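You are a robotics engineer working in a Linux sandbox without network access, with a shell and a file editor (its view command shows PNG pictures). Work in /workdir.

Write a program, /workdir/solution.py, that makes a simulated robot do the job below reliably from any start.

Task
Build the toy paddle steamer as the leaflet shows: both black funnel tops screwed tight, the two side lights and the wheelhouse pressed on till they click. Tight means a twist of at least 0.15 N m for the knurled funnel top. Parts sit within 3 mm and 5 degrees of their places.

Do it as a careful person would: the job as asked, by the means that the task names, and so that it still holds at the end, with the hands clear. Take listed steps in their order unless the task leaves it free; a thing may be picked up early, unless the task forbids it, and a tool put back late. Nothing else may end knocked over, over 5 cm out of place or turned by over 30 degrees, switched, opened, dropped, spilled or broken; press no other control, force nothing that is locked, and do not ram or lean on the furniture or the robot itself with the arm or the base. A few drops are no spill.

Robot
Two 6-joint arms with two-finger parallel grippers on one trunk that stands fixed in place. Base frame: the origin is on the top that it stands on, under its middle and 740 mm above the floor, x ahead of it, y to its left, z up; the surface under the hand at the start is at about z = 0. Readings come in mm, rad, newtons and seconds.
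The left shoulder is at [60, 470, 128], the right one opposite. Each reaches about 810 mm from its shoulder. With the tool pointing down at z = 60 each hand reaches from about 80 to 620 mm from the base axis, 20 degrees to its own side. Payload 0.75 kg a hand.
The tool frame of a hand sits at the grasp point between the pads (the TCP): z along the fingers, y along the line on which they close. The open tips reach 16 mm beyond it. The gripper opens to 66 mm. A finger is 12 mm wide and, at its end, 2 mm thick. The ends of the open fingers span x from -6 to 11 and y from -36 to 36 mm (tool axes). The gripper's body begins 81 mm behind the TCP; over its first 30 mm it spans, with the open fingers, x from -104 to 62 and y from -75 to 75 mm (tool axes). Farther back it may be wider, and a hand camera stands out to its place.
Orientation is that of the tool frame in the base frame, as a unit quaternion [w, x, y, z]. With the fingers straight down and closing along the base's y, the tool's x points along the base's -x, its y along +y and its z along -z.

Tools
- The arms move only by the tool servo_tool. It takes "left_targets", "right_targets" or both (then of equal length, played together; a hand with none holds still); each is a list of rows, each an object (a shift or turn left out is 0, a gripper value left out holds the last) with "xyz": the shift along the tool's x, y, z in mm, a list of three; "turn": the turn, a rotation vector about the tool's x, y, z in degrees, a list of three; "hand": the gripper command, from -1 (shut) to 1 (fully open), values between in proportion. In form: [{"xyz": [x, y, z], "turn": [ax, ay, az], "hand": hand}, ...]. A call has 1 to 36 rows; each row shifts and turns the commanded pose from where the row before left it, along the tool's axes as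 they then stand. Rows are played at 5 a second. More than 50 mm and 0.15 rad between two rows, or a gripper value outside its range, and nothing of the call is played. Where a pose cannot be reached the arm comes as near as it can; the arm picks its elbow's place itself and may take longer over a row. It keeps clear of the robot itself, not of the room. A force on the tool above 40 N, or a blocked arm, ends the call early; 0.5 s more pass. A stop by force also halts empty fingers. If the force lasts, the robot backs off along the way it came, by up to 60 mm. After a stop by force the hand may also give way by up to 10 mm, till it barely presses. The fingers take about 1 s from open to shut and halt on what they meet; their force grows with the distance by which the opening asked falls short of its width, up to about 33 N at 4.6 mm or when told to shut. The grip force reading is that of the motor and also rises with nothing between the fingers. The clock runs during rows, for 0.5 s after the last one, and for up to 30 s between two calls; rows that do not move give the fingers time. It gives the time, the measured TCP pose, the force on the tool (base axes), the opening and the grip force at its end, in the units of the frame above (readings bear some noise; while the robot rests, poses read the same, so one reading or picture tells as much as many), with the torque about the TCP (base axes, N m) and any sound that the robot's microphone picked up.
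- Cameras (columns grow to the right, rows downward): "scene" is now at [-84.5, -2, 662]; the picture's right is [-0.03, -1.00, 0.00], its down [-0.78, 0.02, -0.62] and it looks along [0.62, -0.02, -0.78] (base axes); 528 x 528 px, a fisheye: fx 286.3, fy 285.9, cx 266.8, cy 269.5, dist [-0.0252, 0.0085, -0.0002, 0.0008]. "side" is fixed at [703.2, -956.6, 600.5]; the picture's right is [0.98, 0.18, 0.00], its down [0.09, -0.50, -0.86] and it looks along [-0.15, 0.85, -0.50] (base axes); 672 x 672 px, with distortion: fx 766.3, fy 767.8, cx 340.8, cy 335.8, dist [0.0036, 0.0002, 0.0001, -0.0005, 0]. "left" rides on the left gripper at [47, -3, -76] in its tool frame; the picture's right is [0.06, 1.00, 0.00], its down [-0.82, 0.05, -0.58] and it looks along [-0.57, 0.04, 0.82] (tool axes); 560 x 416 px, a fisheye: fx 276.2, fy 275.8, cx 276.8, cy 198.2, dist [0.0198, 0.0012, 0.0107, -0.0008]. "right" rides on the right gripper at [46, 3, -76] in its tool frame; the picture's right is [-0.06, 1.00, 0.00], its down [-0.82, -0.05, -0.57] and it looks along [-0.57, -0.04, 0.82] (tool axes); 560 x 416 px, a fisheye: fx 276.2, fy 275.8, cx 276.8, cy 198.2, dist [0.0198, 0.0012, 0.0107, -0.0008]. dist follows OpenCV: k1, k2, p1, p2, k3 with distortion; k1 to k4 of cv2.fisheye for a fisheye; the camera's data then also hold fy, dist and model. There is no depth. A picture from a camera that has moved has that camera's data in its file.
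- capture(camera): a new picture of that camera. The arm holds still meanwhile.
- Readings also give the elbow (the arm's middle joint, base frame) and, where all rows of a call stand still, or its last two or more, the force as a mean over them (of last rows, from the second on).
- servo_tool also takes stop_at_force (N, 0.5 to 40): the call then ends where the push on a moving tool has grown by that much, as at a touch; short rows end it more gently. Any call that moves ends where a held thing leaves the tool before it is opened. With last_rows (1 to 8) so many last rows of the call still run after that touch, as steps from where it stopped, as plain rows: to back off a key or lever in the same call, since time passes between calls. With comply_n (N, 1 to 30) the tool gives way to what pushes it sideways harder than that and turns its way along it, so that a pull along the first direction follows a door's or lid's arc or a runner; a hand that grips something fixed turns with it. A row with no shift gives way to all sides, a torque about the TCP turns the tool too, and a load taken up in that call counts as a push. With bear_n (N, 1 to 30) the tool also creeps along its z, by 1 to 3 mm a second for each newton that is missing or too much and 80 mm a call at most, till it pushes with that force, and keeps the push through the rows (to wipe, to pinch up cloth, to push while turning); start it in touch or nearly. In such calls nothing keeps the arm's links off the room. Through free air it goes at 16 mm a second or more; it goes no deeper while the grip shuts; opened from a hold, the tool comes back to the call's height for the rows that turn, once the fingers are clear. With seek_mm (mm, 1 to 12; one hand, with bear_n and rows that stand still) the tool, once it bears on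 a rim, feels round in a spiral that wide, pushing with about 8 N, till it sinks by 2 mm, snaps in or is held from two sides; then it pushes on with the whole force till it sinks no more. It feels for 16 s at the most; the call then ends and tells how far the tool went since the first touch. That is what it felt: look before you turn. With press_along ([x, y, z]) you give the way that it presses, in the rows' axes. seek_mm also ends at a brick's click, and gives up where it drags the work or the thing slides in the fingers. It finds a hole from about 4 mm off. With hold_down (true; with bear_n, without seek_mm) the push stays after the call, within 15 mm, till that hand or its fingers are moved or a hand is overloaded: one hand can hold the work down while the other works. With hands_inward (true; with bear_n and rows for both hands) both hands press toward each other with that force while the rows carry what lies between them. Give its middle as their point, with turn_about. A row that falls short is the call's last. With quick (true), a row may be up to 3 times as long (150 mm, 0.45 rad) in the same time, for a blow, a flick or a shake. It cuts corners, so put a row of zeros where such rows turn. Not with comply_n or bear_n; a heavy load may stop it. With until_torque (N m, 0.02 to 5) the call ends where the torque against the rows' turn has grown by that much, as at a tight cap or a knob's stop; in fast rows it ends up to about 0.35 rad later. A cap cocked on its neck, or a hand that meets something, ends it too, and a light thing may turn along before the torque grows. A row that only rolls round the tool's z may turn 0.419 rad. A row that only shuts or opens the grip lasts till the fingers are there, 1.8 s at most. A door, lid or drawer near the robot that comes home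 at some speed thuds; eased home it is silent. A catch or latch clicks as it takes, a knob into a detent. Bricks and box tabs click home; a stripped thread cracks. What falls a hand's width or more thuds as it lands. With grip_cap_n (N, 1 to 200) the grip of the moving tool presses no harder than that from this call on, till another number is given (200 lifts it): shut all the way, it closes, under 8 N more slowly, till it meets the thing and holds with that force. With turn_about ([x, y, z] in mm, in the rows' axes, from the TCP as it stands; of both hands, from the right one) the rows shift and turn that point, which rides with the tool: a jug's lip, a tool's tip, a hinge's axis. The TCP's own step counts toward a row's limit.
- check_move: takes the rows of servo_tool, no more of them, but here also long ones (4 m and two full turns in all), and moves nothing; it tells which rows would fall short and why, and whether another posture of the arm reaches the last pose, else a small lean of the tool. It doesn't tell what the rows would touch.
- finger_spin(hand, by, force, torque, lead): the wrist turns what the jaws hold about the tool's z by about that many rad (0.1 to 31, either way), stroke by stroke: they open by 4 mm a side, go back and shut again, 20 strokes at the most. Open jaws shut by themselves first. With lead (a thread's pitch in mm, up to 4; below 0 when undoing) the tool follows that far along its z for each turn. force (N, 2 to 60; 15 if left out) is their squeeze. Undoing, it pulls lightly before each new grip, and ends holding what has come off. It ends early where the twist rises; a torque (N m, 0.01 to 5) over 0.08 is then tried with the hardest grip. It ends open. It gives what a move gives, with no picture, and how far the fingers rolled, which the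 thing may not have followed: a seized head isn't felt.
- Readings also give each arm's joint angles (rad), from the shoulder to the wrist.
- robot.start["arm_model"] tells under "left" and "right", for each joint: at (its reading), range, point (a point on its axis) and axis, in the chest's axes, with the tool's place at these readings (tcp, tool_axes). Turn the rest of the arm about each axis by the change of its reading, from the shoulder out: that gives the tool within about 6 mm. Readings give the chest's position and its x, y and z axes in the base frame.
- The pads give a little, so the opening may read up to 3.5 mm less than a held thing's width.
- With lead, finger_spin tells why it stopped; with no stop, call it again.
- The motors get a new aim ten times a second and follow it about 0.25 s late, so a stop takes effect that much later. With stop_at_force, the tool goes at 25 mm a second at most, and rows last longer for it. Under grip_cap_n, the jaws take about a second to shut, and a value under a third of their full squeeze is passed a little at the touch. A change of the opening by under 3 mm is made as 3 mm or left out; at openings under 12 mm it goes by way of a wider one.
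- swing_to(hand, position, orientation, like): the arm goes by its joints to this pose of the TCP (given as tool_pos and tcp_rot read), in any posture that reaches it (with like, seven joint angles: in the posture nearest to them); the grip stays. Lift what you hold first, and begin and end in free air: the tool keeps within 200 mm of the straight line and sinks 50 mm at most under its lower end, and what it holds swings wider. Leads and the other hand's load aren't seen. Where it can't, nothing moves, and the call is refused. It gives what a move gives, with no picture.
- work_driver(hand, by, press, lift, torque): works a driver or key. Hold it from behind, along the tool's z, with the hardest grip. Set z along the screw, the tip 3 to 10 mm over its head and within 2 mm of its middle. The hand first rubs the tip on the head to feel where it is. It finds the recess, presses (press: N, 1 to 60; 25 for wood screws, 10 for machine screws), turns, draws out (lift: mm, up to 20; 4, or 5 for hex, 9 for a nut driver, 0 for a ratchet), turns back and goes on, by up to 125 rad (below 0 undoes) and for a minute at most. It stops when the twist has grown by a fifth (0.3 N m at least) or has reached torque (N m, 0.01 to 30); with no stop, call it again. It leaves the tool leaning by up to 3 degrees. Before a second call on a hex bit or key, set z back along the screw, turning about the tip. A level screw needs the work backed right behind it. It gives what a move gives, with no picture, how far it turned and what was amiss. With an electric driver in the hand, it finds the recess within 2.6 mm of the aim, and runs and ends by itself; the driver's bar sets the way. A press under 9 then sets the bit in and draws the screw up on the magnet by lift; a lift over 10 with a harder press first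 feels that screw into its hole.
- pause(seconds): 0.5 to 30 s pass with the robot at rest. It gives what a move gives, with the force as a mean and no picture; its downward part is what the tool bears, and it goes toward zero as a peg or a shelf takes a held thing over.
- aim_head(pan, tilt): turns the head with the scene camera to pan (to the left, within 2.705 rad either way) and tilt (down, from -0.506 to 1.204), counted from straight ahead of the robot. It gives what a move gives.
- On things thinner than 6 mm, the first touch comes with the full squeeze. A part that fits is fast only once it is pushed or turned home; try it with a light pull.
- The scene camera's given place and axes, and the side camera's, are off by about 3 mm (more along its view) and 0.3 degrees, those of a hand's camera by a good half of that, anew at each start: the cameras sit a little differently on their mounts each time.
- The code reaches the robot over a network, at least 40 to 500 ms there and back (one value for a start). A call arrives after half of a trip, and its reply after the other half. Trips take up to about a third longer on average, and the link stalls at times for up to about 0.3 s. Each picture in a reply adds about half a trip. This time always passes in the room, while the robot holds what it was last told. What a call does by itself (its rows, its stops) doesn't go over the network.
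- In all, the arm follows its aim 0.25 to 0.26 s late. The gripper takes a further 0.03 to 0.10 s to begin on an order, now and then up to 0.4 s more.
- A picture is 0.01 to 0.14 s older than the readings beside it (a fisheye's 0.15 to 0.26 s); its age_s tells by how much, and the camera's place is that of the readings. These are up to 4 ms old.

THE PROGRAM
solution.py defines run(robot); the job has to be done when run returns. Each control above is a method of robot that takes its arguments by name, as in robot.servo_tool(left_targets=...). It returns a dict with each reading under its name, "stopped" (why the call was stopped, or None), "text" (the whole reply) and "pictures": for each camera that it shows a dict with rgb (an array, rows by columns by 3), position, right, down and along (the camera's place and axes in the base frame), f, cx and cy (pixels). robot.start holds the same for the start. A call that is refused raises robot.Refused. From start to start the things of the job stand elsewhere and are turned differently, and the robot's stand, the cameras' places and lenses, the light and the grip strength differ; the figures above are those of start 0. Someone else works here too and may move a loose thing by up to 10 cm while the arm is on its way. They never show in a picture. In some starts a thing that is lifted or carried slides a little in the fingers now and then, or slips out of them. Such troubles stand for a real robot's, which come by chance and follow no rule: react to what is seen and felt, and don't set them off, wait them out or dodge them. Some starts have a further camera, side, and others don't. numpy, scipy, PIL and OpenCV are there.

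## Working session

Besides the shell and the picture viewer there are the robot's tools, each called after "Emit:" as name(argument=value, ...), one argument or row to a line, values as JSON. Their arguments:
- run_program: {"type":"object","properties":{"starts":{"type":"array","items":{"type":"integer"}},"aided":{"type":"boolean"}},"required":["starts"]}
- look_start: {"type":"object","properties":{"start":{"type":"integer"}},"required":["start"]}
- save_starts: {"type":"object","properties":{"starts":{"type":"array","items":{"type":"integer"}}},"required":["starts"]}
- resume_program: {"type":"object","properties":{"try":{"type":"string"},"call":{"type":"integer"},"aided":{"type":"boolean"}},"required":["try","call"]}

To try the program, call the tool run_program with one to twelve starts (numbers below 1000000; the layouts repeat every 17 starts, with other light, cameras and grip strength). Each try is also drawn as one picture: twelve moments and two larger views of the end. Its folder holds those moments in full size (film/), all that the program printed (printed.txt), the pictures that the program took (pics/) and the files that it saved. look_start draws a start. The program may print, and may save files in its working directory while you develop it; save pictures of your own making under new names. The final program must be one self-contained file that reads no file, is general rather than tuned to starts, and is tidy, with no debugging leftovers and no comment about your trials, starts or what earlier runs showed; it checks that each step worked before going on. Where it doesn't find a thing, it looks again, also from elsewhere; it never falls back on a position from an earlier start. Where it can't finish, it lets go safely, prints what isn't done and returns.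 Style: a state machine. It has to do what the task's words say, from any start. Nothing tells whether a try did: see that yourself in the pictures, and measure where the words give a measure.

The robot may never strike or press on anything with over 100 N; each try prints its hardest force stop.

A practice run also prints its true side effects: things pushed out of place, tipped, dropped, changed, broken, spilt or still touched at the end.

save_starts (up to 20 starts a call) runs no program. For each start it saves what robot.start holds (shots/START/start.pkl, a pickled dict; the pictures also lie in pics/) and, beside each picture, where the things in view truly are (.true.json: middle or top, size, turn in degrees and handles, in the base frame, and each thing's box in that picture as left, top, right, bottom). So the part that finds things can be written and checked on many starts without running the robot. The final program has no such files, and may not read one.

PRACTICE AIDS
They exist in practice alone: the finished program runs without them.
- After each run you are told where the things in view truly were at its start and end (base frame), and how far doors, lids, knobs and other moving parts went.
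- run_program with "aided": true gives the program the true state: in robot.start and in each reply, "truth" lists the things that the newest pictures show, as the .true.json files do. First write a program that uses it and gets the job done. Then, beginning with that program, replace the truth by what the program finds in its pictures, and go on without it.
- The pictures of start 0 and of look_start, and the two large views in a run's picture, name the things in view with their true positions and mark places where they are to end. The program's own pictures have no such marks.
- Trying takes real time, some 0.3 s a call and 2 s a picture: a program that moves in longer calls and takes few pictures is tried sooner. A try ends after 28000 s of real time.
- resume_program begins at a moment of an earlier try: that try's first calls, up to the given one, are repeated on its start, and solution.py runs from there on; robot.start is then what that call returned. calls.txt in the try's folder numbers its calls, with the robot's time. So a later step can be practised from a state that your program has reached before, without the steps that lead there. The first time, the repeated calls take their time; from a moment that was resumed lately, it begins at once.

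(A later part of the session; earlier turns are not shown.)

```bash
cd /workdir; cat src/g_arm.py | head -120; cat w/core.py; cat w/lg.sh; cat w/ed.py
```

```text
# ---------------------------------------------------------------------------
# The arms: kinematics, bulk, and what is known of their errors
# ---------------------------------------------------------------------------

UPPER_ARM, FOREARM, HAND = np.array([59.5, 0, 300]), 300.0, 199.8
LOWEST = np.array([-2.2, -1.7, 0.45, -2.9, 0.3, -2.9])
HIGHEST = np.array([2.2, 1.17, 2.9, 2.9, 2.08, 2.9])
STIFFNESS = np.array([43, 265, 227, 10.4, 90, 10.4]) * 1000
WANDER = sigmas(0.5, 0.0018)
FULL_OPENING = 66.0
TIP = np.array([PAD_MIDDLE, 0, 16])


def chain(q):
    """The frames of the six joints and of the tool, from the shoulder."""
    frames, T = [], np.eye(4)
    links = [(0, 0, 0), (0, 0, 0), UPPER_ARM, (0, 0, FOREARM), (0, 0, 0), (0, 0, 0)]
    for joint, (axis, link) in enumerate(zip((2, 1, 1, 2, 1, 2), links)):
        T = T @ pose(link) @ turn(axis, q[..., joint])
        frames.append(T)
    return frames + [T @ pose((0, 0, HAND))]


def wrist_reach(q):
    """How far the wrist is in front of the arm's upright axis."""
    return (UPPER_ARM[0] * np.cos(q[..., 1]) + UPPER_ARM[2] * np.sin(q[..., 1])
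            + FOREARM * np.sin(q[..., 1] + q[..., 2]))


def joint_twists(frames):
    """Each joint's motion as a twist about the origin, one column for each."""
    axes = np.array([T[:3, axis] for T, axis in zip(frames, (2, 1, 1, 2, 1, 2))])
    return np.hstack([np.cross([T[:3, 3] for T in frames[:6]], axes), axes]).T


def solve(T):
    """Joint angles for tool poses given from the shoulder; the elbow is straight where they are too far."""
    wrist = T[..., :3, 3] - HAND * T[..., :3, 2]
    upper, crook = norm(UPPER_ARM), np.arctan2(UPPER_ARM[0], UPPER_ARM[2])
    bend = np.arccos(np.clip(((wrist ** 2).sum(-1) - upper ** 2 - FOREARM ** 2) / (2 * upper * FOREARM), -1, 1))
    swivel = heading(wrist)
    shoulder = (np.arctan2(np.hypot(wrist[..., 0], wrist[..., 1]), wrist[..., 2]) - crook
                - np.arctan2(FOREARM * np.sin(bend), upper + FOREARM * np.cos(bend)))
    M = turn(1, -shoulder - bend - crook) @ turn(2, -swivel) @ T
    return np.stack([swivel, shoulder, bend + crook, np.arctan2(M[..., 1, 2], M[..., 0, 2]),
                     np.arccos(np.clip(M[..., 2, 2], -1, 1)), np.arctan2(M[..., 2, 1], -M[..., 2, 0])], -1)


# A finger's sections: (z, least x, most x, inner y, outer y), with y counted from the opening.
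FINGER = np.array([(16, -1.6, 8.6, 0, 0.1), (-14, -12.7, 14.2, 3.1, 14.5), (-40, -22.3, 19.1, 5.7, 27),
                   (-46, -27.5, 27, 6.6, 28.5), (-81, -22, 25, 8, 28.5)])
HAND_BOXES = [((-25, 22), (-75, 75), (-108, -81)), ((-38, 18), (-30, 30), (-170, -87)),
              ((-22, 22), (-32, 32), (-222, -170)), ((-114, -61), (-23, 23), (-139, -93)),
              ((-65, -35), (-12, 12), (-135, -112)), ((42, 62), (-10, 10), (-94, -74)),
              ((20, 50), (-10, 10), (-110, -88))]


def finger_blocks(side, opening, tip_paint, margin):
    corners = [[(x, side * (y + opening / 2), row[0]) for x in row[1:3] for y in row[3:]] for row in FINGER]
    return [Block(corners[0] + corners[1], tip_paint, margin=margin, spacing=1),
            Block(corners[1] + corners[2], UNSEEN, margin=margin, spacing=20),
            Block(corners[2] + corners[3] + corners[4], UNSEEN, margin=2 * margin, spacing=20)]


def hand_balls():
    """Balls (x, y, z, radius, side) that cover the hand; a side of +1 or -1 moves with that finger."""
    balls = []
    for z in (15.4, 11, 5, -2, -10, -19, -29, -40, -52, -68):
        low, high, inner, outer = (np.interp(-z, -FINGER[:, 0], FINGER[:, k]) for k in range(1, 5))
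        radius = max(1, (outer - inner) / 2)
        for x in np.linspace(low + radius, high - radius, 2 if z > 6 else 3):
            balls += [(x, side * (inner + radius), z - max(0, z + radius - 16), radius, side) for side in (-1, 1)]
    for spans in HAND_BOXES:
        half = min(14, *((high - low) / 2 for low, high in spans))
        steps = [np.linspace(low + half, high - half, int((high - low) / (1.7 * half) + 0.3)) for low, high in spans]
        balls += [(*centre, 1.2 * half, 0) for centre in zip(*grid(*steps))]
    return np.array(balls)


BALLS = hand_balls()
PALM = Shape(*(box(*spans, UNSEEN, spacing=30) for spans in HAND_BOXES))
FINGERS = {side: Shape(*finger_blocks(side, 0, UNSEEN, 0.6)) for side in (-1, 1)}
OPEN_FINGERS = Shape(*finger_blocks(-1, FULL_OPENING, BLACK, 0), *finger_blocks(1, FULL_OPENING, BLACK, 0))
LINK = Shape(rod(36, -30, 320, UNSEEN, spacing=30))
FOOT = Shape(rod(115, -128, -100, UNSEEN, spacing=30), rod(70, -100, 40, UNSEEN, spacing=30))
UPPER_BALLS = np.array([(0, 0, z, 24) for z in range(80, 241, 32)] + [(5, 0, 290, 50), (55, 0, 300, 55)], float)
FORE_BALLS = np.array([(0, 0, z, 36) for z in (60, 100, 140, 180, 220, 260, 300)], float)
LINK_RADII = np.r_[UPPER_BALLS[:, 3], FORE_BALLS[:, 3]] + 8


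def hand_centres(opening):
    """The balls' centres in the tool's frame, for one opening or for many."""
    return BALLS[:, :3] + np.multiply.outer(opening, np.outer(BALLS[:, 4], [0, 0.5, 0]))


class Joints(Frame):
    """The tool's pose from the shoulder: joint angles as read, plus unknown offsets."""

    def __init__(self, belief, base):
        super().__init__(belief, base, sigma=np.array([0.025, 0.025, 0.03, 0.05, 0.05, 0.05]))
        self.read, self.offset = np.zeros(6), np.zeros(6)

    def own_slope(self, above):
        return joint_twists([above @ T for T in chain(self.read + self.offset)])

    def nudge(self, change):
        self.offset = self.offset + change
        self.local = chain(self.read + self.offset)[6]


class Arm:
    """Where an arm, its tool and its camera truly are; angles are counted as the motors read them."""

    def __init__(self, belief, name, start):
        self.name, self.side = name, 1 if name == "left" else -1
        self.shoulder = pose((60, 470 * self.side, 128))
        self.base = Frame(belief, None, self.shoulder, sigmas(5, 0.01))
        self.joints = Joints(belief, self.base)
import glob,os
for _f in sorted(glob.glob('/workdir/src/[a-z]_*.py'))+['/workdir/w/dev.py']:
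    exec(compile(open(_f).read(),os.path.basename(_f),'exec'))
np.set_printoptions(precision=2,suppress=True,linewidth=200)
VERBOSE=[False]
def dlog(*a):
    if VERBOSE[0]: print(*a)
def load(f):
    return load_job(zlib.decompress(open(f,'rb').read()),None)[0]
def calls(run):
    out=[];f=open(run+'/calls.pkl','rb')
    while True:
        try: out.append(pickle.load(f))
        except EOFError: return out
import json
def picture_of(run,n):
    job,_,c,_=load_job(zlib.decompress(open(f'{run}/w{n:03d}.pkl','rb').read()),None)
    cs=[x for x in calls(run) if x[0]>c]
    cap=next(x for x in cs if x[1]=='capture');name=cap[2]['camera'];data=dict(cap[3]['pictures'][name])
    for x in cs:
        if x is cap: break
        for a in job.world.arms: a.note(x[3])
    js=[f for f in sorted(glob.glob(f'{run}/pics/*_{name}.json')) if np.allclose(json.load(open(f))['position'],data['position'],atol=.06)]
    same=[x for x in calls(run) if x[1]=='capture' and x[2]['camera']==name and np.allclose(x[3]['pictures'][name]['position'],data['position'],atol=.06)]
    k=[x[0] for x in same].index(cap[0])
    data['rgb']=cv2.imread(js[k-len(same)][:-5]+'.png')[:,:,::-1].copy()
    return job,name,data
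def replay(run,n,stock=True):
    run=run if run[0] in './' else '/workdir/runs/'+run
    job,name,data=picture_of(run,n)
    view=job.world.view(name,data)
    if stock: view.take_stock(next(a for a in job.world.arms if a.name==name))
    return job,view
#!/bin/bash
# lg.sh RUN from to [all]
f=/workdir/runs/$1/dev.txt
if [ "$4" = all ]; then awk -F'[][ ]' -v a=$2 -v b=$3 '$2>=a && $2<=b' $f | cut -c1-${5:-170}
else awk -F'[][ ]' -v a=$2 -v b=$3 '$2>=a && $2<=b' $f | grep -v "   slide\|   travel\|   fingers\|   roll\|   push\|settled" | cut -c1-${4:-170}; fi
def sub(f,a,b,n=1):
    f='/workdir/src/'+f+('' if f.endswith('.py') else '.py')
    s=open(f).read(); assert s.count(a)>=1,(f,a); open(f,'w').write(s.replace(a,b) if n==0 else s.replace(a,b,n))
def cut(f,a,b,new):
    f='/workdir/src/'+f+('' if f.endswith('.py') else '.py')
    s=open(f).read(); i=s.index(a); j=s.index(b,i) if b else len(s); open(f,'w').write(s[:i]+new+s[j:])
```

```bash
cd /workdir; w/lg.sh 046_start341 405 470 all 200; ls runs/046_start341 | grep -v "^s0\|^w\|^v" ; cat w/tilt.py; cat w/fk.sh; cat w/fake.py
```

```text
[405 730]     slide r by [ 0.3 -8.  44.3] off [0.7 0.9 2. ] ang 6 F [ 0.3  2.6 -5.6]
[405 730] VERIFY cabin try 1.0 h 0.0 [371.5 -53.8  90.1]
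[407 731]   look v075 right hull:0.75 deck:0.66 cabin:0.90 mast:0.50 forefun:0.70 redligh:0.64 greenli:0.72 aftfunn:0.73 afttop:0.89 wheelho:0.79 smalltr:0.62
[407 731]   seated True [ 0.3 -0.2  0.8] 0.4
[407 731] TICK_OFF cabin try 1.0 h 0.8 [371.6 -53.4  90.2]
[407 731] CHOOSE roof try 0.0 h -64.3 [371.6 -53.4  90.2]
[407 731] INSPECT roof try 1.0 h -64.3 [371.6 -53.4  90.2]
[408 740]     travel r 17 at [ 532. -391.  200.] q [ 20  40 111  -6 157   0] off [-2.4  3.6  2.6] bias [-1 -4  1  0 -3  1]
[410 741]   look v076 right roof:0.78 bigtray:0.60
[410 741]   plan roof right cost 1.0 lean 0 griptilt 0 w 56.0 at [ 533. -398.   30.] stops 0 0.6s
[410 741] TAKE roof try 1.0 h -64.3 [371.6 -53.3  90.2]
[411 745]     travel r 12 at [ 535. -396.   81.] q [  19   45  143   -7  118 -140] off [1.6 1.9 5.6] bias [-2 -2  3  0 -4 -1]
[413 746]   look v077 right roof:0.75 hull:0.53 deck:0.31! cabin:0.72 forefun:0.69 bigtray:0.54 smalltr:0.42
[414 748]     slide r by [ -0.9  -1.7 -31. ] off [ 0.4  0.2 -0.5] ang 8 F [1.1 0.9 3.7]
[414 748]     settled 1.5 in 0 off [ 0.4  0.2 -0.5] ang 8
[415 750]     slide r by [ -0.3  -0.3 -17.5] off [ 0.4 -0.1 -0.3] ang 3 F [0.  1.6 2.1]
[415 750]     settled 0.9 in 0 off [ 0.4 -0.1 -0.3] ang 3
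[416 751]     fingers 0.0 -> 54.8
[417 752]     slide r by [-0. -0. 25.] off [-0.1 -1.6 -3.9] ang 9 F [ 1.3  1.1 -5.8]
[419 754]   look v078 right roof:0.80 hull:0.53 deck:0.40! bigtray:0.62
[419 754]   hold h -43.2 -> -42.5 moved [ 0.2  0.   0.5 -0.2 -0.4 -0. ]
[419 754] INSERT roof try 1.0 h -42.5 [371.8 -53.2  90.3]
[420 759]    !! servo_tool stopped in row 17 (right hand): the held thing left the tool; the commanded pose is now the measured one []
[421 760]     fix_aim
[421 760] SETBACK stopped in row 17 (right hand): the held thing left the tool; the commanded pose is now the measured one
[421 760] RECOVER roof try 1.0 h 95.9 [371.8 -53.2  90.3]
[422 761]     push 0 moved [0.2 0.2 0.2] F [4.9 7.9 2.6]
[423 762]     fingers 9.5 -> 10.0
[424 764]     slide r by [-1.9 -2.3 44.9] off [-1.2 -1.5  1.9] ang 7 F [-10.5 -13.3  -7.5]
[424 764] CHOOSE roof try 1.0 h 95.9 [371.8 -53.2  90.3]
[425 765]     travel r 2 at [401. -95. 245.] q [ 83  49  82   4 166 -76] off [ 1.8 -2.4 -1.7] bias [  1   2 -12   2   6   0]
[427 766]   look v079 right hull:0.71 deck:0.71 cabin:0.69 mast:0.45 forefun:0.63 aftfunn:0.81 afttop:0.94 redligh:0.66 greenli:0.65 wheelho:0.66 smalltr:0.77
[428 768]     travel r 4 at [ 499. -174.  244.] q [ 54  47  87  17 152 -84] off [ 2.2 -4.4  5.8] bias [ 3  3 -7  4  2  0]
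[430 770]   look v080 right hull:0.53 deck:0.41 cabin:0.68 mast:0.47 aftfunn:0.83 afttop:0.85 greenli:0.60 smalltr:0.78
[430 770]   rummage roof True [ 508. -109.   81.] [ 1.  -0.2  0.2] 0.50 1.6s
[430 770] INSPECT roof try 2.0 h -13.1 [371.8 -53.   90.3]
[431 779]     travel r 12 at [ 360. -465.  239.] q [  1 -18 174   1 158   0] off [4.3 3.8 0.8] bias [ 0  0 -3  2  2  0]
[432 783]     travel l 14 at [443. -26. 224.] q [-91  56  90  -2 104   3] off [-1.7  0.6 -0. ] bias [  4  -1 -10  -2   3   4]
[434 784]   look v081 left roof:0.04! hull:0.69 paddlew:0.66 bigtray:0.81 -['roof']
[434 784] CHOOSE roof try 2.0 h -71.4 [371.8 -53.   90.3]
[435 788]     travel l 14 at [361. 472. 238.] q [  0 -21 177   0 157   0] off [-1.8 -0.5 -0.3] bias [  5   3 -14  -2   7   4]
[436 790]     travel r 8 at [ 404. -186.  207.] q [ 74  -9 188  -8  66   2] off [1.  0.4 2.7] bias [ 1 -1  0  2  0  0]
[438 791]   look v082 right hull:0.74 deck:0.60 cabin:0.60 forefun:0.70 aftfunn:0.91 redligh:0.56 greenli:0.72 afttop:0.72 bigtray:0.60 smalltr:0.71 roof:0.79 +['roof']
[438 791] INSPECT roof try 3.0 h -72.3 [371.8 -53.   90.3]
[439 797]     travel r 6 at [428. -98. 170.] q [ 97  37 133 -46 112 104] off [-1.6  0.4 -1.2] bias [ 1  1 -3 -1  3  1]
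[441 798]   look v083 right hull:0.87 roof:0.83 captain:0.82 foretop:0.88 bigtray:0.70 smalltr:0.61
[441 798]   seated False [ -67.6 -136.2  -71.7] 4.6
[441 798]   plan roof right cost 0.9 lean 5 griptilt 0 w 56.0 at [ 509. -103.   24.] stops 0 0.5s
[441 798] TAKE roof try 3.0 h -71.8 [371.8 -52.9  90.3]
[442 803]     travel r 13 at [ 508. -108.   71.] q [ 70  83  80  -1 140 -86] off [ 0.  -1.1  2.3] bias [ 1  3 -5  1  4 -1]
[444 804]   look v084 right hull:0.59 roof:0.85 deck:0.22! cabin:0.07! forefun:0.78 mast:0.58 aftfunn:0.75 afttop:0.81 captain:0.64 sailor:0.68 wheelho:0.73 foretop:0.87 smalltr:0.58
[445 806]     slide r by [  0.4   3.3 -28.8] off [-1.3  0.9 -1.6] ang 7 F [ 0.  -0.9  2.8]
[446 806]     settled 1.5 in 1 off [-1.2  0.4 -4.3] ang 10
[447 808]     slide r by [  1.4   1.  -13.7] off [ 1.1  0.3 -1.4] ang 4 F [0.  0.6 4.5]
[449 810]     slide r by [2.  2.  5.4] off [-0.1 -1.7 -3.7] ang 7 F [11.7 10.7 -2.8]
[450 810]     slide r by [0.1 1.7 3.7] off [-0.8  0.3  1.1] ang 4 F [ 1.5  0.7 -5. ]
[450 810]     settled 0.9 in 3 off [-0.8  0.3  1.1] ang 4
[451 812]     fingers 0.0 -> 54.8
[452 813]     slide r by [-0. -0. 25.] off [-0.1  0.8 -0.2] ang 5 F [ 2.6  0.4 -5.8]
[454 814]   look v085 right roof:0.80 hull:0.56 deck:0.08! forefun:0.89 aftfunn:0.66 mast:0.57 afttop:0.78 captain:0.70 sailor:0.69 wheelho:0.76 foretop:0.88 smalltr:0.65
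[454 814]   hold h -46.9 -> -45.6 moved [-1.   0.  -0.7  0.1 -0.5 -0.1]
[454 814] INSERT roof try 3.0 h -45.6 [371.8 -53.   90.3]
[455 818]     travel r 14 at [371. -34. 173.] q [ 99  70  70  -7 168 -62] off [-0.3 -0.5  2.9] bias [-1 -3  1  2 -1  0]
[455 818]   brought to [372. -53.  76.] [ 0. -0.  1.] tilt 0
[456 819]     slide r by [ 0.4  0.3 -3.1] off [0.7 0.  2.8] ang 10 F [-4.3 -6.5 -1.4]
[456 819]   peek [  0.    0.    0.   -0.   -0.  -51.3]
[457 822]     slide r by [-3.2  1.  -2.8] off [ 0.7  1.6 -0. ] ang 6 F [3.8 3.9 2.1]
[459 823]   look v086 right hull:0.71 roof:0.70 deck:0.81 cabin:0.73 paddlew:0.75 afttop:0.96 captain:0.75 sailor:0.67 foretop:0.88 smalltr:0.74 bigtray:0.62
[460 825]     slide r by [ 1.4 -2.6  0.1] off [-0.7 -0.7 -3.1] ang 13 F [ 2.1  1.4 -2.3]
[462 826]   look v087 right roof:0.76 mast:0.57 aftfunn:0.85 afttop:0.93 wheelho:0.80 smalltr:0.82
[462 826]   hold h 69.2 -> 70.0 moved [-0.1 -0.  -0.2  0.1  0.2 -0. ]
[463 828]     slide r by [ 1.3  0.9 -9. ] off [-0.6 -0.5 -1.8] ang 5 F [ 9.4 16.9  2.9]
[464 829]     slide r by [0.6 0.5 1.8] off [ 0.1 -0.9  2.6] ang 3 F [-1.3 -0.3 -5. ]
[465 830]     slide r by [-0.1  0.9 -2.6] off [0.9 1.  1. ] ang 4 F [-10.  -13.5  -4.3]
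[468 832]     settled 0.5 in 5 off [ 0.5  0.4 -0. ] ang 3
[469 833]     slide r by [-0.  -0.  -7.5] off [-0.3 -0.3 -2.7] ang 8 F [11.6 16.9  2.2] touch
[470 835]     slide r by [ -0.3  -0.2 -14.6] off [-0.7  0.8 -2. ] ang 11 F [10.6 15.6  1.1] touch
calls.pkl
calls.txt
dev.txt
film
film.png
pics
printed.txt
solution.py
from core import *
import re
for f in sorted(glob.glob('/workdir/runs/0[34]*/dev.txt')):
    run=os.path.dirname(f)
    if int(os.path.basename(run)[:3])<32: continue
    part=None;last=None
    for l in open(f):
        m=re.search(r'INSPECT (roof|deck) try (\d+)',l)
        if m: part=m[1] if int(m[2])>1 else None
        m=re.search(r'look v(\d+)',l)
        if m and part:
            try: job=load(run+'/w%03d.pkl'%(int(m[1])+1))
            except Exception as e: part=None;continue
            t=job.world.things[part];T=t.pose()
            if getattr(t,"handled",1) and t.found: print(os.path.basename(run),part,m[1],'pitch %.3f roll %.3f bow %.1f stern %.1f gap %.1f'%(T[2,0],T[2,1],apply(T,(t.kind.shape.high[0],0,0))[2],apply(T,(t.kind.shape.low[0],0,0))[2],gaps(job.world.placed(t),apply(T,t.kind.probes),0).min()))
            part=None
#!/bin/bash
# fk.sh runs... : offline rehearsals on two cores
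cd /workdir/w; printf '%s\n' "$@" | xargs -P2 -I{} sh -c 'python fake.py {} -v > fk_{}.txt 2>&1'
for r in "$@"; do grep "Not done" fk_$r.txt; tail -1 fk_$r.txt | cut -c1-1500; done
# offline rehearsal: kinematic robot, the surveyed world taken as true, no pictures, no contact
import os;os.environ['OPENBLAS_NUM_THREADS']='1'
from core import *
import core,sys,tempfile
class FakeView:
    def saw(s,t): return t.found
    def reconsider(s,t): return False
    def left_its_place(s,t): return False
    def follow(s,t,*a): return True
    def missed(s,t): return False
    def __getattr__(s,n): return lambda *a,**k: True
class Fake:
    class Refused(Exception): pass
    def __init__(s,job):
        s.job=job;s.q={a.name:a.q.copy() for a in job.world.arms};s.T={a.name:chain(job.drives[a].aim)[6] for a in job.world.arms}
        s.w={'left':66,'right':66};s.t=0;s.hits={};s.state='';s.looks=0
    def rep(s):
        r=dict(stopped=None,text='',t=s.t);DEV['t']=s.t
        for a in s.job.world.arms:
            T=a.shoulder@chain(s.q[a.name])[6];h=a.name
            r.update({h+'_tool_pos':T[:3,3],h+'_tcp_rot':np.roll(Rotation.from_matrix(T[:3,:3]).as_quat(),1),h+'_width':s.w[h],h+'_joint angles':[0]*7,h+'_ft_force':[0,0,0],h+'_torque':[0,0,0]})
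        return r
    def follow(s,a):
        h=a.name;aim=solve(s.T[h]);c=aim-sag(aim);s.q[h]=np.clip(s.q[h],c-play(aim),c+play(aim))
        w=s.job.world
        if s.state in("press","screw","start_thread","wind_back"): return
        mine=w.family(s.job.carry.thing) if s.job.carry and s.state in('tow','moor','take','release','insert','set_down','recover') else []
        for th in w.known(*mine):
            g=gaps([th.placed()],s.job.planner.balls(a,s.q[h],s.w[h]),np.r_[BALLS[:,3],LINK_RADII-8]).min()
            if g<-.5: k=(s.job.todo[0].part if s.job.todo else '',s.state,th.name);s.hits[k]=min(s.hits.get(k,0),round(g,1))
    def servo_tool(s,**k):
        for a in s.job.world.arms:
            for row in k.get(a.name+'_targets',[]):
                assert norm(row.get('xyz',[0]))<50 and norm(rad(row.get('turn',[0])))<(.15 if any(row.get('turn',[0,0])[:2]) else .419)
                s.T[a.name]=s.T[a.name]@pose(row.get('xyz',[0,0,0]),rot(rad(row.get('turn',[0,0,0]))));s.t+=.2
                if 'hand' in row:
                    assert abs(row['hand'])<=1
                    s.w[a.name]=max(33*(row['hand']+1),s.job.carry.width-1.5 if row['hand']==-1 and s.job.carry else 0)
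                s.follow(a)
        s.t+=.8;return s.rep()
    def swing_to(s,hand,position,orientation,like):
        a=[a for a in s.job.world.arms if a.name==hand][0]
        s.T[hand]=inverse(a.shoulder)@pose(position,Rotation.from_quat(np.roll(orientation,-1)).as_matrix());s.follow(a);return s.rep()
    def pause(s,**k): s.t+=1;return s.rep()
    aim_head=pause
def rehearse(f):
    job=load(f);R=Fake(job);job.robot=R;job.planner=Planner(job.world);job.setbacks=0
    for d in job.drives.values(): d.robot=R;d.bias*=0;d.drags=[]
    def look(arm): R.t+=2;R.looks+=1;return FakeView()
    job.look=look;job.look_around=lambda:None
    def screw(): job.fast=True;return job.release
    def press(): job.fast=True;return job.release
    job.screw=screw;job.press=press
    state=job.choose;notes=[];t0=time.time()
    while state:
        R.state=state.__name__;dlog(R.state.upper(),job.todo[0].part if job.todo else '')
        if R.state=='tow':
            q=job.arm.angles(job.course@job.carry.grip);e=station(job.course[-1])
            notes.append('T%s%.0f(%.0f,%.0f,%.0f|q%.2f r%.0f)'%(job.arm.name[0].upper(),job.course[0,2,3],e[0],e[1],e[2]*57.3,q[:,2].min(),np.linalg.norm(chain(q)[6][:,:2,3],axis=1).max()))
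        if R.state=='rake': notes.append('RAKE')
        if R.state=='set_down': notes.append('s')
        if R.state=='insert': notes.append('%s%s%.0f'%(job.step.part.replace('aft ','a').replace('fore ','f')[:3],job.arm.name[0].upper(),job.carry.cost))
        try: state=state()
        except Setback as e: notes.append('[%s: %s]'%(R.state,e));state=job.recover
    print(f.split('/')[-2],'t %.0f looks %d cpu %.0f'%(R.t,R.looks,time.time()-t0),' '.join(notes),R.hits or '',flush=True)
if __name__=='__main__':
    if '-v' in sys.argv: core.VERBOSE[0]=True
    for d in sys.argv[1:]:
        if d!='-v': rehearse(d if d.endswith('pkl') else sorted(glob.glob(f'/workdir/runs/{d}/s*_choose.pkl'))[0])
```

```bash
cd /workdir; cat src/h_see.py; cat src/a_math.py | sed -n 1,116p
```

```text
# ---------------------------------------------------------------------------
# Seeing: fitting the things' shapes to a picture
# ---------------------------------------------------------------------------

HARD_TO_FIT = [kind.shape for kind in FURNITURE + (HULL,)]
FEWEST_EDGES = 12


class Fit:
    """The pose near a guess at which a shape best fits a picture.

    The body lists that shape and what rides on it, each with its pose on the first.
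    Twists are about the shape's origin, in the camera's axes; cov says how far to search.
    Lenience lowers the score that counts as good, for a thing that has proved hard to see.
    """

    def __init__(self, picture, camera, body, guess, others, lenience, cov, prior=None):
        self.picture, self.camera, self.body, self.others, self.lenience = picture, camera, body, others, lenience
        self.guess = inverse(camera) @ guess
        self.twist, self.score, self.count = np.zeros(6), 0.0, 0
        self.outline = self.trace(2.5)
        blur = self.blur(self.outline, cov) if len(self.outline) >= FEWEST_EDGES else 0
        self.searched = blur > 1.5
        if self.searched:
            self.search(cov)
            self.outline = self.trace(2.5)
        if len(self.outline) >= FEWEST_EDGES:
            self.refine(cov if prior is None else prior, min(blur, self.size() / 4))

    def pose(self):
        return self.camera @ nudged(self.guess, self.twist)

    def trace(self, spacing):
        placed = [(shape, self.pose() @ T) for shape, T in self.body]
        return Outline(self.picture, self.camera, placed + self.others, spacing)

    def size(self):
        return np.sqrt(self.outline.pixels.var(0).sum())

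    def slopes(self, outline):
        slopes = outline.slopes()
        return np.hstack([slopes, np.cross(outline.seen_at - self.guess[:3, 3] - self.twist[:3], slopes)])

    def blur(self, outline, cov):
        """How many pixels the edges may be off."""
        slopes = self.slopes(outline)
        return np.sqrt(np.percentile(((slopes @ cov) * slopes).sum(1), 80))

    def search(self, cov):
        """Narrows a cloud of poses down to those that have the right paints beside the edges."""
        random = np.random.default_rng(0)
        size = self.size()
        outline = self.trace(size / 6) if size > 20 else self.outline
        weight, mean = np.linalg.inv(cov), np.zeros(6)
        for _ in range(9 if len(outline) else 0):
            blur = self.blur(outline, cov)
            if blur < 0.9:
                break
            count = int(np.clip(100 + 900 * blur / size, 150, 900))
            twists = mean + random.standard_normal((count, 6)) @ np.linalg.cholesky(cov).T
            pixels = self.picture.project(apply(nudged(self.guess, twists), outline.points))
            side = max(1.8, min(0.6 * blur, 0.25 * size, 9))
            score = outline.agreement(pixels, side).mean(1) - 0.002 * ((twists @ weight) * twists).sum(1)
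            best = twists[np.argsort(score)[-14:]]
            mean, cov = best.mean(0), np.cov(best.T) + 0.06 * cov
        self.twist = mean

    def refine(self, cov, blur):
        """Draws the outline onto the picture's edges, allowing for a shape that looks a little fat or thin."""
        prior = np.pad(np.linalg.inv(cov), (0, 1))
        prior[6, 6] = 0.3 ** -2
        state = np.r_[self.twist, 0]
        for reach in [reach for reach in (10, 7, 5) if reach < blur] + [4, 3, 2, 2]:
            outline = self.outline
            offsets, sure, lit = outline.measure(reach)
            slopes = np.c_[self.slopes(outline), outline.own[0] * 1.0 - outline.own[1]]
            wanted = offsets + slopes[:, :6] @ state[:6]
            for _ in range(2):
                misfit = wanted - slopes @ state
                weighted = slopes.T * sure / (1 + (misfit / (0.45 * reach)) ** 2) ** 2 / max(0.7, reach / 5) ** 2
                weight, pull = weighted @ slopes, weighted @ wanted
                state = np.linalg.solve(weight + prior, pull)
            self.twist = state[:6]
            outline.move(nudged(self.guess, self.twist))
        self.misfit = wanted - slopes @ state
        self.count = lit.sum()
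        self.score = (sure * np.exp(-0.5 * self.misfit ** 2)).sum() / max(self.count, 1)
        fat = weight[:6, 6] / (weight[6, 6] + prior[6, 6])
        self.weight, self.pull = weight[:6, :6] - np.outer(fat, weight[6, :6]), pull[:6] - fat * pull[6]

    @property
    def good(self):
        return self.score > ((0.27 if self.body[0][0] in HARD_TO_FIT else 0.36 - self.lenience)
                             + 2.5 / max(self.count, 1))


class View:
    """A picture, the frame of the camera that took it, and what can be learnt from the two."""

    def __init__(self, world, camera, picture):
        self.world, self.camera, self.picture = world, camera, picture
        self.fits = {}
        u, v = np.meshgrid(np.arange(2, picture.width, 4), np.arange(2, picture.height, 4))
        pixels, eye = np.c_[u.ravel(), v.ravel()], camera.pose()
        hits = Hits(world.arm_shapes(), eye[:3, 3], picture.rays(pixels) @ eye[:3, :3].T)
        covered = ((hits.body >= 0) | ~picture.inside(pixels, 3)).reshape(u.shape)
        self.covered = cv2.resize(cv2.dilate(np.uint8(covered), np.ones((3, 3), np.uint8)),
                                  (picture.width, picture.height), interpolation=cv2.INTER_NEAREST)

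    def around(self, thing):
        """All that may hide a thing or lie behind it."""
        return self.world.placed(*self.world.family(thing)) + self.world.arm_shapes()

    def size(self, thing):
        """Roughly how many pixels across a thing shows; 0 if it is out of view."""
        points = apply(inverse(self.camera.pose()) @ thing.pose(), thing.kind.probes)
        pixels = self.picture.project(points)
        pixels = pixels[self.picture.inside(pixels)]
        return np.sqrt(pixels.var(0).sum()) if len(pixels) > 3 else 0

    def learn(self, frame, body, others, rough, cov=None, jolt=None):
        """Fits a body that rides on the frame, and learns from it if the fit is good.

        A rough shape misleads most about its distance. A poor fit is tried again as if after a jolt.
        """
        belief = self.world.belief
        slope = belief.relative(frame, self.camera)
        shape, camera = body[0][0], self.camera.pose()
        sight = apply(inverse(camera) @ frame.pose(), shape.centre)
        blur = rough + norm(sight) / 2000
        noise = np.diag(sigmas(blur, blur / max(shape.radius, 40)) ** 2)
        noise[:3, :3] += np.outer(sight, sight) * (5 * rough / shape.radius) ** 2
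        prior = slope @ belief.cov @ slope.T + noise
        fitted = partial(Fit, self.picture, camera, body, frame.pose(), others, frame.lenience)
        fit = fitted(2 * prior if cov is None else cov, prior)
        if fit.score < 0.55 and fit.searched:
            fit = max(fit, fitted(1e-6 * prior, prior), key=lambda fit: fit.score - 2.5 / max(fit.count, 1))
        if jolt is not None and fit.score < 0.55 and fit.count > 30:
            root = slope[:, frame.span] * jolt
            prior = prior + root @ root.T
            jolted = fitted(2 * prior, prior)
            if jolted.good and jolted.score > fit.score + 0.07 and jolted.count > 0.6 * fit.count:
                frame.loosen(jolt)
                fit = jolted
        if fit.good:
            belief.learn(slope, noise, fit.weight, fit.pull)
        return fit

    def follow(self, thing, cov=None):
        jolt = None if thing.kind in FURNITURE else thing.jolt()
        fit = self.learn(thing, self.world.body(thing), self.around(thing), thing.kind.rough, cov, jolt)
        self.fits[thing] = fit
        if self.near(fit):
            thing.trust += 0.5 * (fit.score - thing.trust)
        return fit.good

    def calibrate(self, arm):
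        """Finds how the camera sits on its mount, from the open fingers."""
        arm.calibrated = self.learn(arm.tool, [(OPEN_FINGERS, np.eye(4))], [], 0.1).good

    def follow_all(self, things):
        sizes = {thing: self.size(thing) for thing in things if thing.found}
        for thing in sorted(sizes, key=lambda thing: (thing.kind in FURNITURE, -sizes[thing])):
            if sizes[thing] > 7:
                self.follow(thing)

    def take_stock(self, arm):
        """Follows what is known, gives up on what is plainly gone, and looks for what is missing."""
        things = [thing for thing in self.world.things.values() if thing.kind not in (EASEL, BIN)]
        known = [thing for thing in self.world.known() if thing in things]
        self.follow_all(known)
        if self.lost():
            arm.tool.loosen(sigmas(4, 0.02))
            self.follow_all([thing for thing in known if not self.saw(thing)])
        for thing in known:
            excused = thing.parent is not None or thing.kind is HULL and self.saw_boat()
            if excused or not self.missed(thing):
                continue
            if thing.kind not in TRAYS:
                (self.hunt if thing.kind is HULL else self.reconsider)(thing)
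                thing.found = not self.gone(thing)
            elif self.near(self.fits[thing]) and self.fits[thing].count > 80:
                self.hunt(thing)
        if not all(thing.found for thing in things):
            self.discover([thing for thing in things if not thing.found or thing.parent is None and thing.trust < 0.68
                           and thing.kind not in FURNITURE + (HULL,)])

    def lost(self):
        """Whether most of what should show is missed, so that the camera is not where it is believed to be."""
        things = [thing for thing, fit in self.fits.items() if thing.kind not in FURNITURE and self.near(fit)]
        return sum(map(self.missed, things)) > max(1, sum(map(self.saw, things)))

    @staticmethod
    def near(fit):
        """Whether a fit was made from near, and not at the picture's blurred rim."""
        return fit.count > 22 and norm(fit.guess[:3, 3]) < min(380, 1.5 * fit.guess[2, 3])

    def gone(self, thing):
        """Whether a thing's place is in plain view, without the thing."""
        return self.fits[thing].score < 0.22 and self.near(self.fits[thing])

    def reconsider(self, thing):
        """Finds a thing afresh from its patch of paint, in case it rests otherwise than was thought."""
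        kind, eye = thing.kind, self.camera.pose()[:3, 3]
        thing.found = False
        patches = [(paint, count, rays) for paint in kind.patches for count, rays, _ in self.blobs(paint)
                   if (Hits([thing.placed()], eye, rays).body == 0).mean() > 0.3]
        thing.found = True
        rivals = [self.try_pose(thing, T, 2 + 0.1 * kind.shape.radius)
                  for patch in patches for T in self.guesses(kind, *patch)]
        best = max([fit for fit in rivals if fit.good and self.fits_in(thing, fit.pose())],
                   key=lambda fit: fit.score, default=None)
        better = best is not None and best.score > self.try_pose(thing, thing.pose(), 1.5).score + 0.05
        if better:
            self.adopt(thing, best.pose())
        return better

    def hunt(self, thing):
        """Looks all round its last place for a large thing that may have been pushed or turned."""
        T = thing.pose()
        for reach, turns in ((0, (0, -0.25, 0.25, -0.5, 0.5)), (45, (0, -0.4, 0.4)), (90, (0, -0.4, 0.4))):
            places = np.unique((reach * turn(2, np.arange(8) * np.pi / 4)[:, :3, 0]).round(), axis=0)
            if self.pick(thing, [nudged(T, np.r_[place, 0, 0, yaw]) for place in places for yaw in turns], 20):
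                return

    def sweep(self, thing):
        """Tries a large pale thing all over the near half of the table; its paint cannot be told from glare."""
        x, y = grid(np.arange(40, TABLE_DEPTH / 2, 75), np.arange(-400, 401, 80))
        self.pick(thing, pose(np.c_[x, y, 0 * x]), 35)

    def pick(self, thing, poses, shift):
        """Adopts the best fit of a large thing near any of the poses, and tells whether one was good enough."""
        best = max((self.try_pose(thing, T, shift) for T in poses), key=lambda fit: fit.score * (fit.count > 80))
        good = best.count > 80 and best.score > 0.5
        if good:
            self.adopt(thing, station_poses(station(best.pose())))
        return good

    def saw(self, thing):
        return thing in self.fits and self.fits[thing].good

    def saw_boat(self, *left_out):
        """Whether the hull showed, or a large part that sits on it."""
        return any(self.saw(thing) for thing in self.world.family(self.world.hull)
                   if thing.kind.large and thing not in left_out)

    def left_its_place(self, thing):
        fit = self.try_pose(thing, thing.pose(), 1)
        return fit.count > 22 and not fit.good

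    def missed(self, thing):
        """Whether a thing should have shown well, but is not where it is believed to be."""
        return thing in self.fits and self.fits[thing].count > 22 and not self.fits[thing].good

    def blobs(self, paint):
        """Patches of a paint that nothing known accounts for, the largest first.

        Each comes as its pixel count, some of its rays, and whether it is in whole view.
        """
        for v, u in self.picture.regions(paint):
            sample = np.random.default_rng(0).choice(len(u), min(len(u), 150), replace=False)
            pixels = np.c_[u, v][sample]
            camera = self.camera.pose()
            rays = self.picture.rays(pixels) @ camera[:3, :3].T
            hits = Hits(self.world.placed() + self.world.arm_shapes(), camera[:3, 3], rays)
            known = (np.isin(hits.paint, (paint, UNSEEN, HOLE, PALE, STEEL) + (GLOSSY_BLACK,) * (paint == BLACK))
                     | ~self.picture.inside(pixels, 0))
            if known.mean() < 0.6 and rays[~known, 2].max() < -0.25:
                yield len(u) * (1 - known.mean()), rays[~known], not self.covered[v, u].any()

    def guesses(self, kind, paint, count, rays):
        """Poses in which a kind of thing would make such a patch."""
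        eye = self.camera.pose()[:3, 3]
        x, z, usual_area = kind.patches[paint]
        for rest in kind.rests:
            height, floor = apply(rest, (x, 0, z))[2], 0
            for _ in range(3):
                points = eye + rays * ((floor + height - eye[2]) / rays[:, 2:])
                middle = points.mean(0)
                floor = self.world.floor(middle) + 8 * (kind in PLATES)
            area = count * (norm(middle - eye) / self.picture.focal[0]) ** 2
            if not (0.25 < area / usual_area < 2.4 and on_table(middle)):
                continue
            if kind in FURNITURE:
                near = points[points[:, 0] < np.percentile(points[:, 0], 50)]
                yield pose((middle[0] - x, middle[1], 0))
                yield pose(((points.min(0) + points.max(0)) / 2 - (x, 0, 0)) * (1, 1, 0))
                yield pose((near[:, 0].min() - kind.shape.low[0], near[:, 1].mean(), 0))
                continue
            along = heading(np.linalg.svd(points - middle, full_matrices=False)[2][0])
            turns = 1 if kind.round and abs(rest[2, 2]) > 0.5 else 2 if kind.large else 8
            for yaw in along + np.arange(turns) * 2 * np.pi / turns:
                T = turn(2, yaw) @ rest
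                yield pose(middle - apply(T, (x, 0, z))) @ T

    def try_pose(self, thing, T, shift):
        """Fits a thing that lies somewhere near a pose."""
        to_camera = twist_map(np.zeros(3), self.camera.pose()[:3, :3].T)
        root = to_camera * resting_sigmas(thing.kind, T, shift)
        return Fit(self.picture, self.camera.pose(), self.world.body(thing), T, self.around(thing), thing.lenience,
                   root @ root.T)

    def adopt(self, thing, T):
        """Takes a thing to rest at about this pose, spun as before if it is round, and fits it there."""
        T = min(T @ thing.kind.same, key=lambda T: norm(difference(T, thing.pose())[3:]))
        thing.put(None, T, resting_sigmas(thing.kind, T, 50))
        root = twist_map(np.zeros(3), self.camera.pose()[:3, :3].T) * sigmas(0.3, 0.003)
        thing.found = self.follow(thing, root @ root.T)

    def discover(self, things):
        """Looks for things that are missing or in doubt, the large ones first.

        A part that is not in whole view is too easily mistaken, and is only marked for another look.
        """
        for large in (True, False):
            for paint in PAINTS:
                wanted = [thing for thing in things if paint in thing.kind.patches and thing.kind.large == large]
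                for count, rays, whole in self.blobs(paint) if wanted else ():
                    kinds = {thing.kind: thing for thing in sorted(wanted[::-1],
                                                                   key=lambda thing: -thing.trust * thing.found)
                             if whole and thing.kind not in FURNITURE + (HULL,) or not thing.found}
                    fits = [(self.try_pose(thing, T, 2 + 0.1 * kind.shape.radius), thing)
                            for kind, thing in kinds.items() for T in self.guesses(kind, paint, count, rays)]
                    fit, thing = max([(fit, thing) for fit, thing in fits if self.convincing(fit, thing, rays)],
                                     key=lambda pair: pair[0].score, default=(None, None))
                    if fit is None or thing.found and fit.score < thing.trust + 0.1:
                        continue
                    if thing.kind in FURNITURE or whole and norm(fit.guess[:3, 3]) < 330 + 4 * thing.kind.shape.radius:
                        self.adopt(thing, fit.pose())
                        thing.trust = fit.score
                    elif not thing.found:
                        thing.put(None, fit.pose(), 0)

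    def convincing(self, fit, thing, rays):
        """Whether a fit is good, covers the patch, and leaves the thing outside all others."""
        T = fit.pose()
        covered = (Hits([(thing.kind.shape, T)], fit.camera[:3, 3], rays).body == 0).mean()
        if thing.kind in FURNITURE or not fit.good or covered < 0.7:
            return thing.kind in FURNITURE and fit.good and covered > 0.55
        least = 0.68 if thing.kind is TOP else 0.42 + 4 / fit.count
        return self.fits_in(thing, T) and (thing.kind.large or fit.score > least - 1.5 * thing.lenience)

    def fits_in(self, thing, T):
        """Whether a thing at this pose is outside all others; a tray's thin rim does not count."""
        others = [other.placed() for other in self.world.known(thing) if other.kind not in TRAYS]
        apart = min((norm(apply(T, thing.kind.shape.centre) - apply(S, shape.centre)) for shape, S in others),
                    default=99)
        return apart > 14 and gaps(others, apply(T, thing.kind.probes), 0).min() > -4


def station(T):
    """The x, y and heading of a pose."""
    return np.r_[T[:2, 3], heading(T[:3, 0])]


def station_poses(stations):
    return pose(stations * (1, 1, 0)) @ turn(2, stations[..., 2])
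"""Builds the toy paddle steamer, step by step as its leaflet shows.

The robot keeps a model of all things on the table, and corrects it, and its own sagging arms,
by fitting the things' outlines to its pictures. A state machine (Job, at the end) surveys the
table, moves the hull to where the arms can work on it, and then takes, seats, fastens and
checks one part after the other. After a setback it looks again and tries anew.
"""

from contextlib import suppress
from functools import partial

import cv2
import numpy as np
from scipy.sparse import coo_matrix
from scipy.sparse.csgraph import dijkstra
from scipy.spatial import ConvexHull
from scipy.spatial.transform import Rotation


# ---------------------------------------------------------------------------
# Rigid motions (mm and rad; a pose is a 4 x 4 matrix, a twist is shift + turn)
# ---------------------------------------------------------------------------

rad = np.radians
UP = np.array([0.0, 0.0, 1.0])


def unit(v):
    return v / np.maximum(np.linalg.norm(v, axis=-1, keepdims=True), 1e-12)


def norm(v):
    return float(np.linalg.norm(v))


def heading(v):
    return np.arctan2(v[..., 1], v[..., 0])


def between(a, b):
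    """The angle between unit vectors."""
    return np.arccos(np.clip((a * b).sum(-1), -1, 1))


def rot(vector):
    return Rotation.from_rotvec(np.reshape(vector, (-1, 3))).as_matrix().reshape(np.shape(vector) + (3,))


def rotvec(matrix):
    return Rotation.from_matrix(matrix).as_rotvec()


def pose(place=(0, 0, 0), axes=None):
    place = np.asarray(place, float)
    T = np.zeros(place.shape[:-1] + (4, 4))
    T[..., :3, :3] = np.eye(3) if axes is None else axes
    T[..., :3, 3] = place
    T[..., 3, 3] = 1
    return T


def turn(axis, angle):
    """The pose (or poses) turned about axis 0, 1 or 2."""
    T = pose(np.zeros(np.shape(angle) + (3,)))
    i, j = (axis + 1) % 3, (axis + 2) % 3
    T[..., i, i] = T[..., j, j] = np.cos(angle)
    T[..., j, i], T[..., i, j] = np.sin(angle), -np.sin(angle)
    return T


def inverse(T):
    axes = np.swapaxes(T[..., :3, :3], -1, -2)
    return pose(-(axes @ T[..., :3, 3:])[..., 0], axes)


def apply(T, points):
    return np.asarray(points, float) @ np.swapaxes(T[..., :3, :3], -1, -2) + (
        T[:3, 3] if T.ndim == 2 else T[..., None, :3, 3])


def raised(T, height):
    return pose(np.multiply.outer(height, UP)) @ T


def backed(T, distance):
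    """A tool pose drawn back along its fingers."""
    return T @ pose(np.multiply.outer(distance, -UP))


def nudged(T, twist):
    """T shifted, and turned about its own origin, in its parent's axes."""
    return pose(T[:3, 3] + twist[..., :3], rot(twist[..., 3:]) @ T[:3, :3])


def difference(A, B):
    """The twist that nudges B into A."""
    return np.r_[A[:3, 3] - B[:3, 3], rotvec(A[:3, :3] @ B[:3, :3].T)]


def twist_map(origin, axes=np.eye(3)):
    """Takes a twist about origin, given in axes, to one about the base origin."""
    M = np.zeros((6, 6))
    M[:3, :3] = M[3:, 3:] = axes
    M[:3, 3:] = np.cross(origin, axes.T).T
    return M


def spread(length, spacing):
    """Evenly spaced fractions of a length."""
    count = max(1, int(length / spacing + 0.37))
    return (np.arange(count) + 0.5) / count


def grid(*values):
    """All combinations of the values, as one flat array for each."""
    return [v.ravel() for v in np.meshgrid(*values, indexing="ij")]
```

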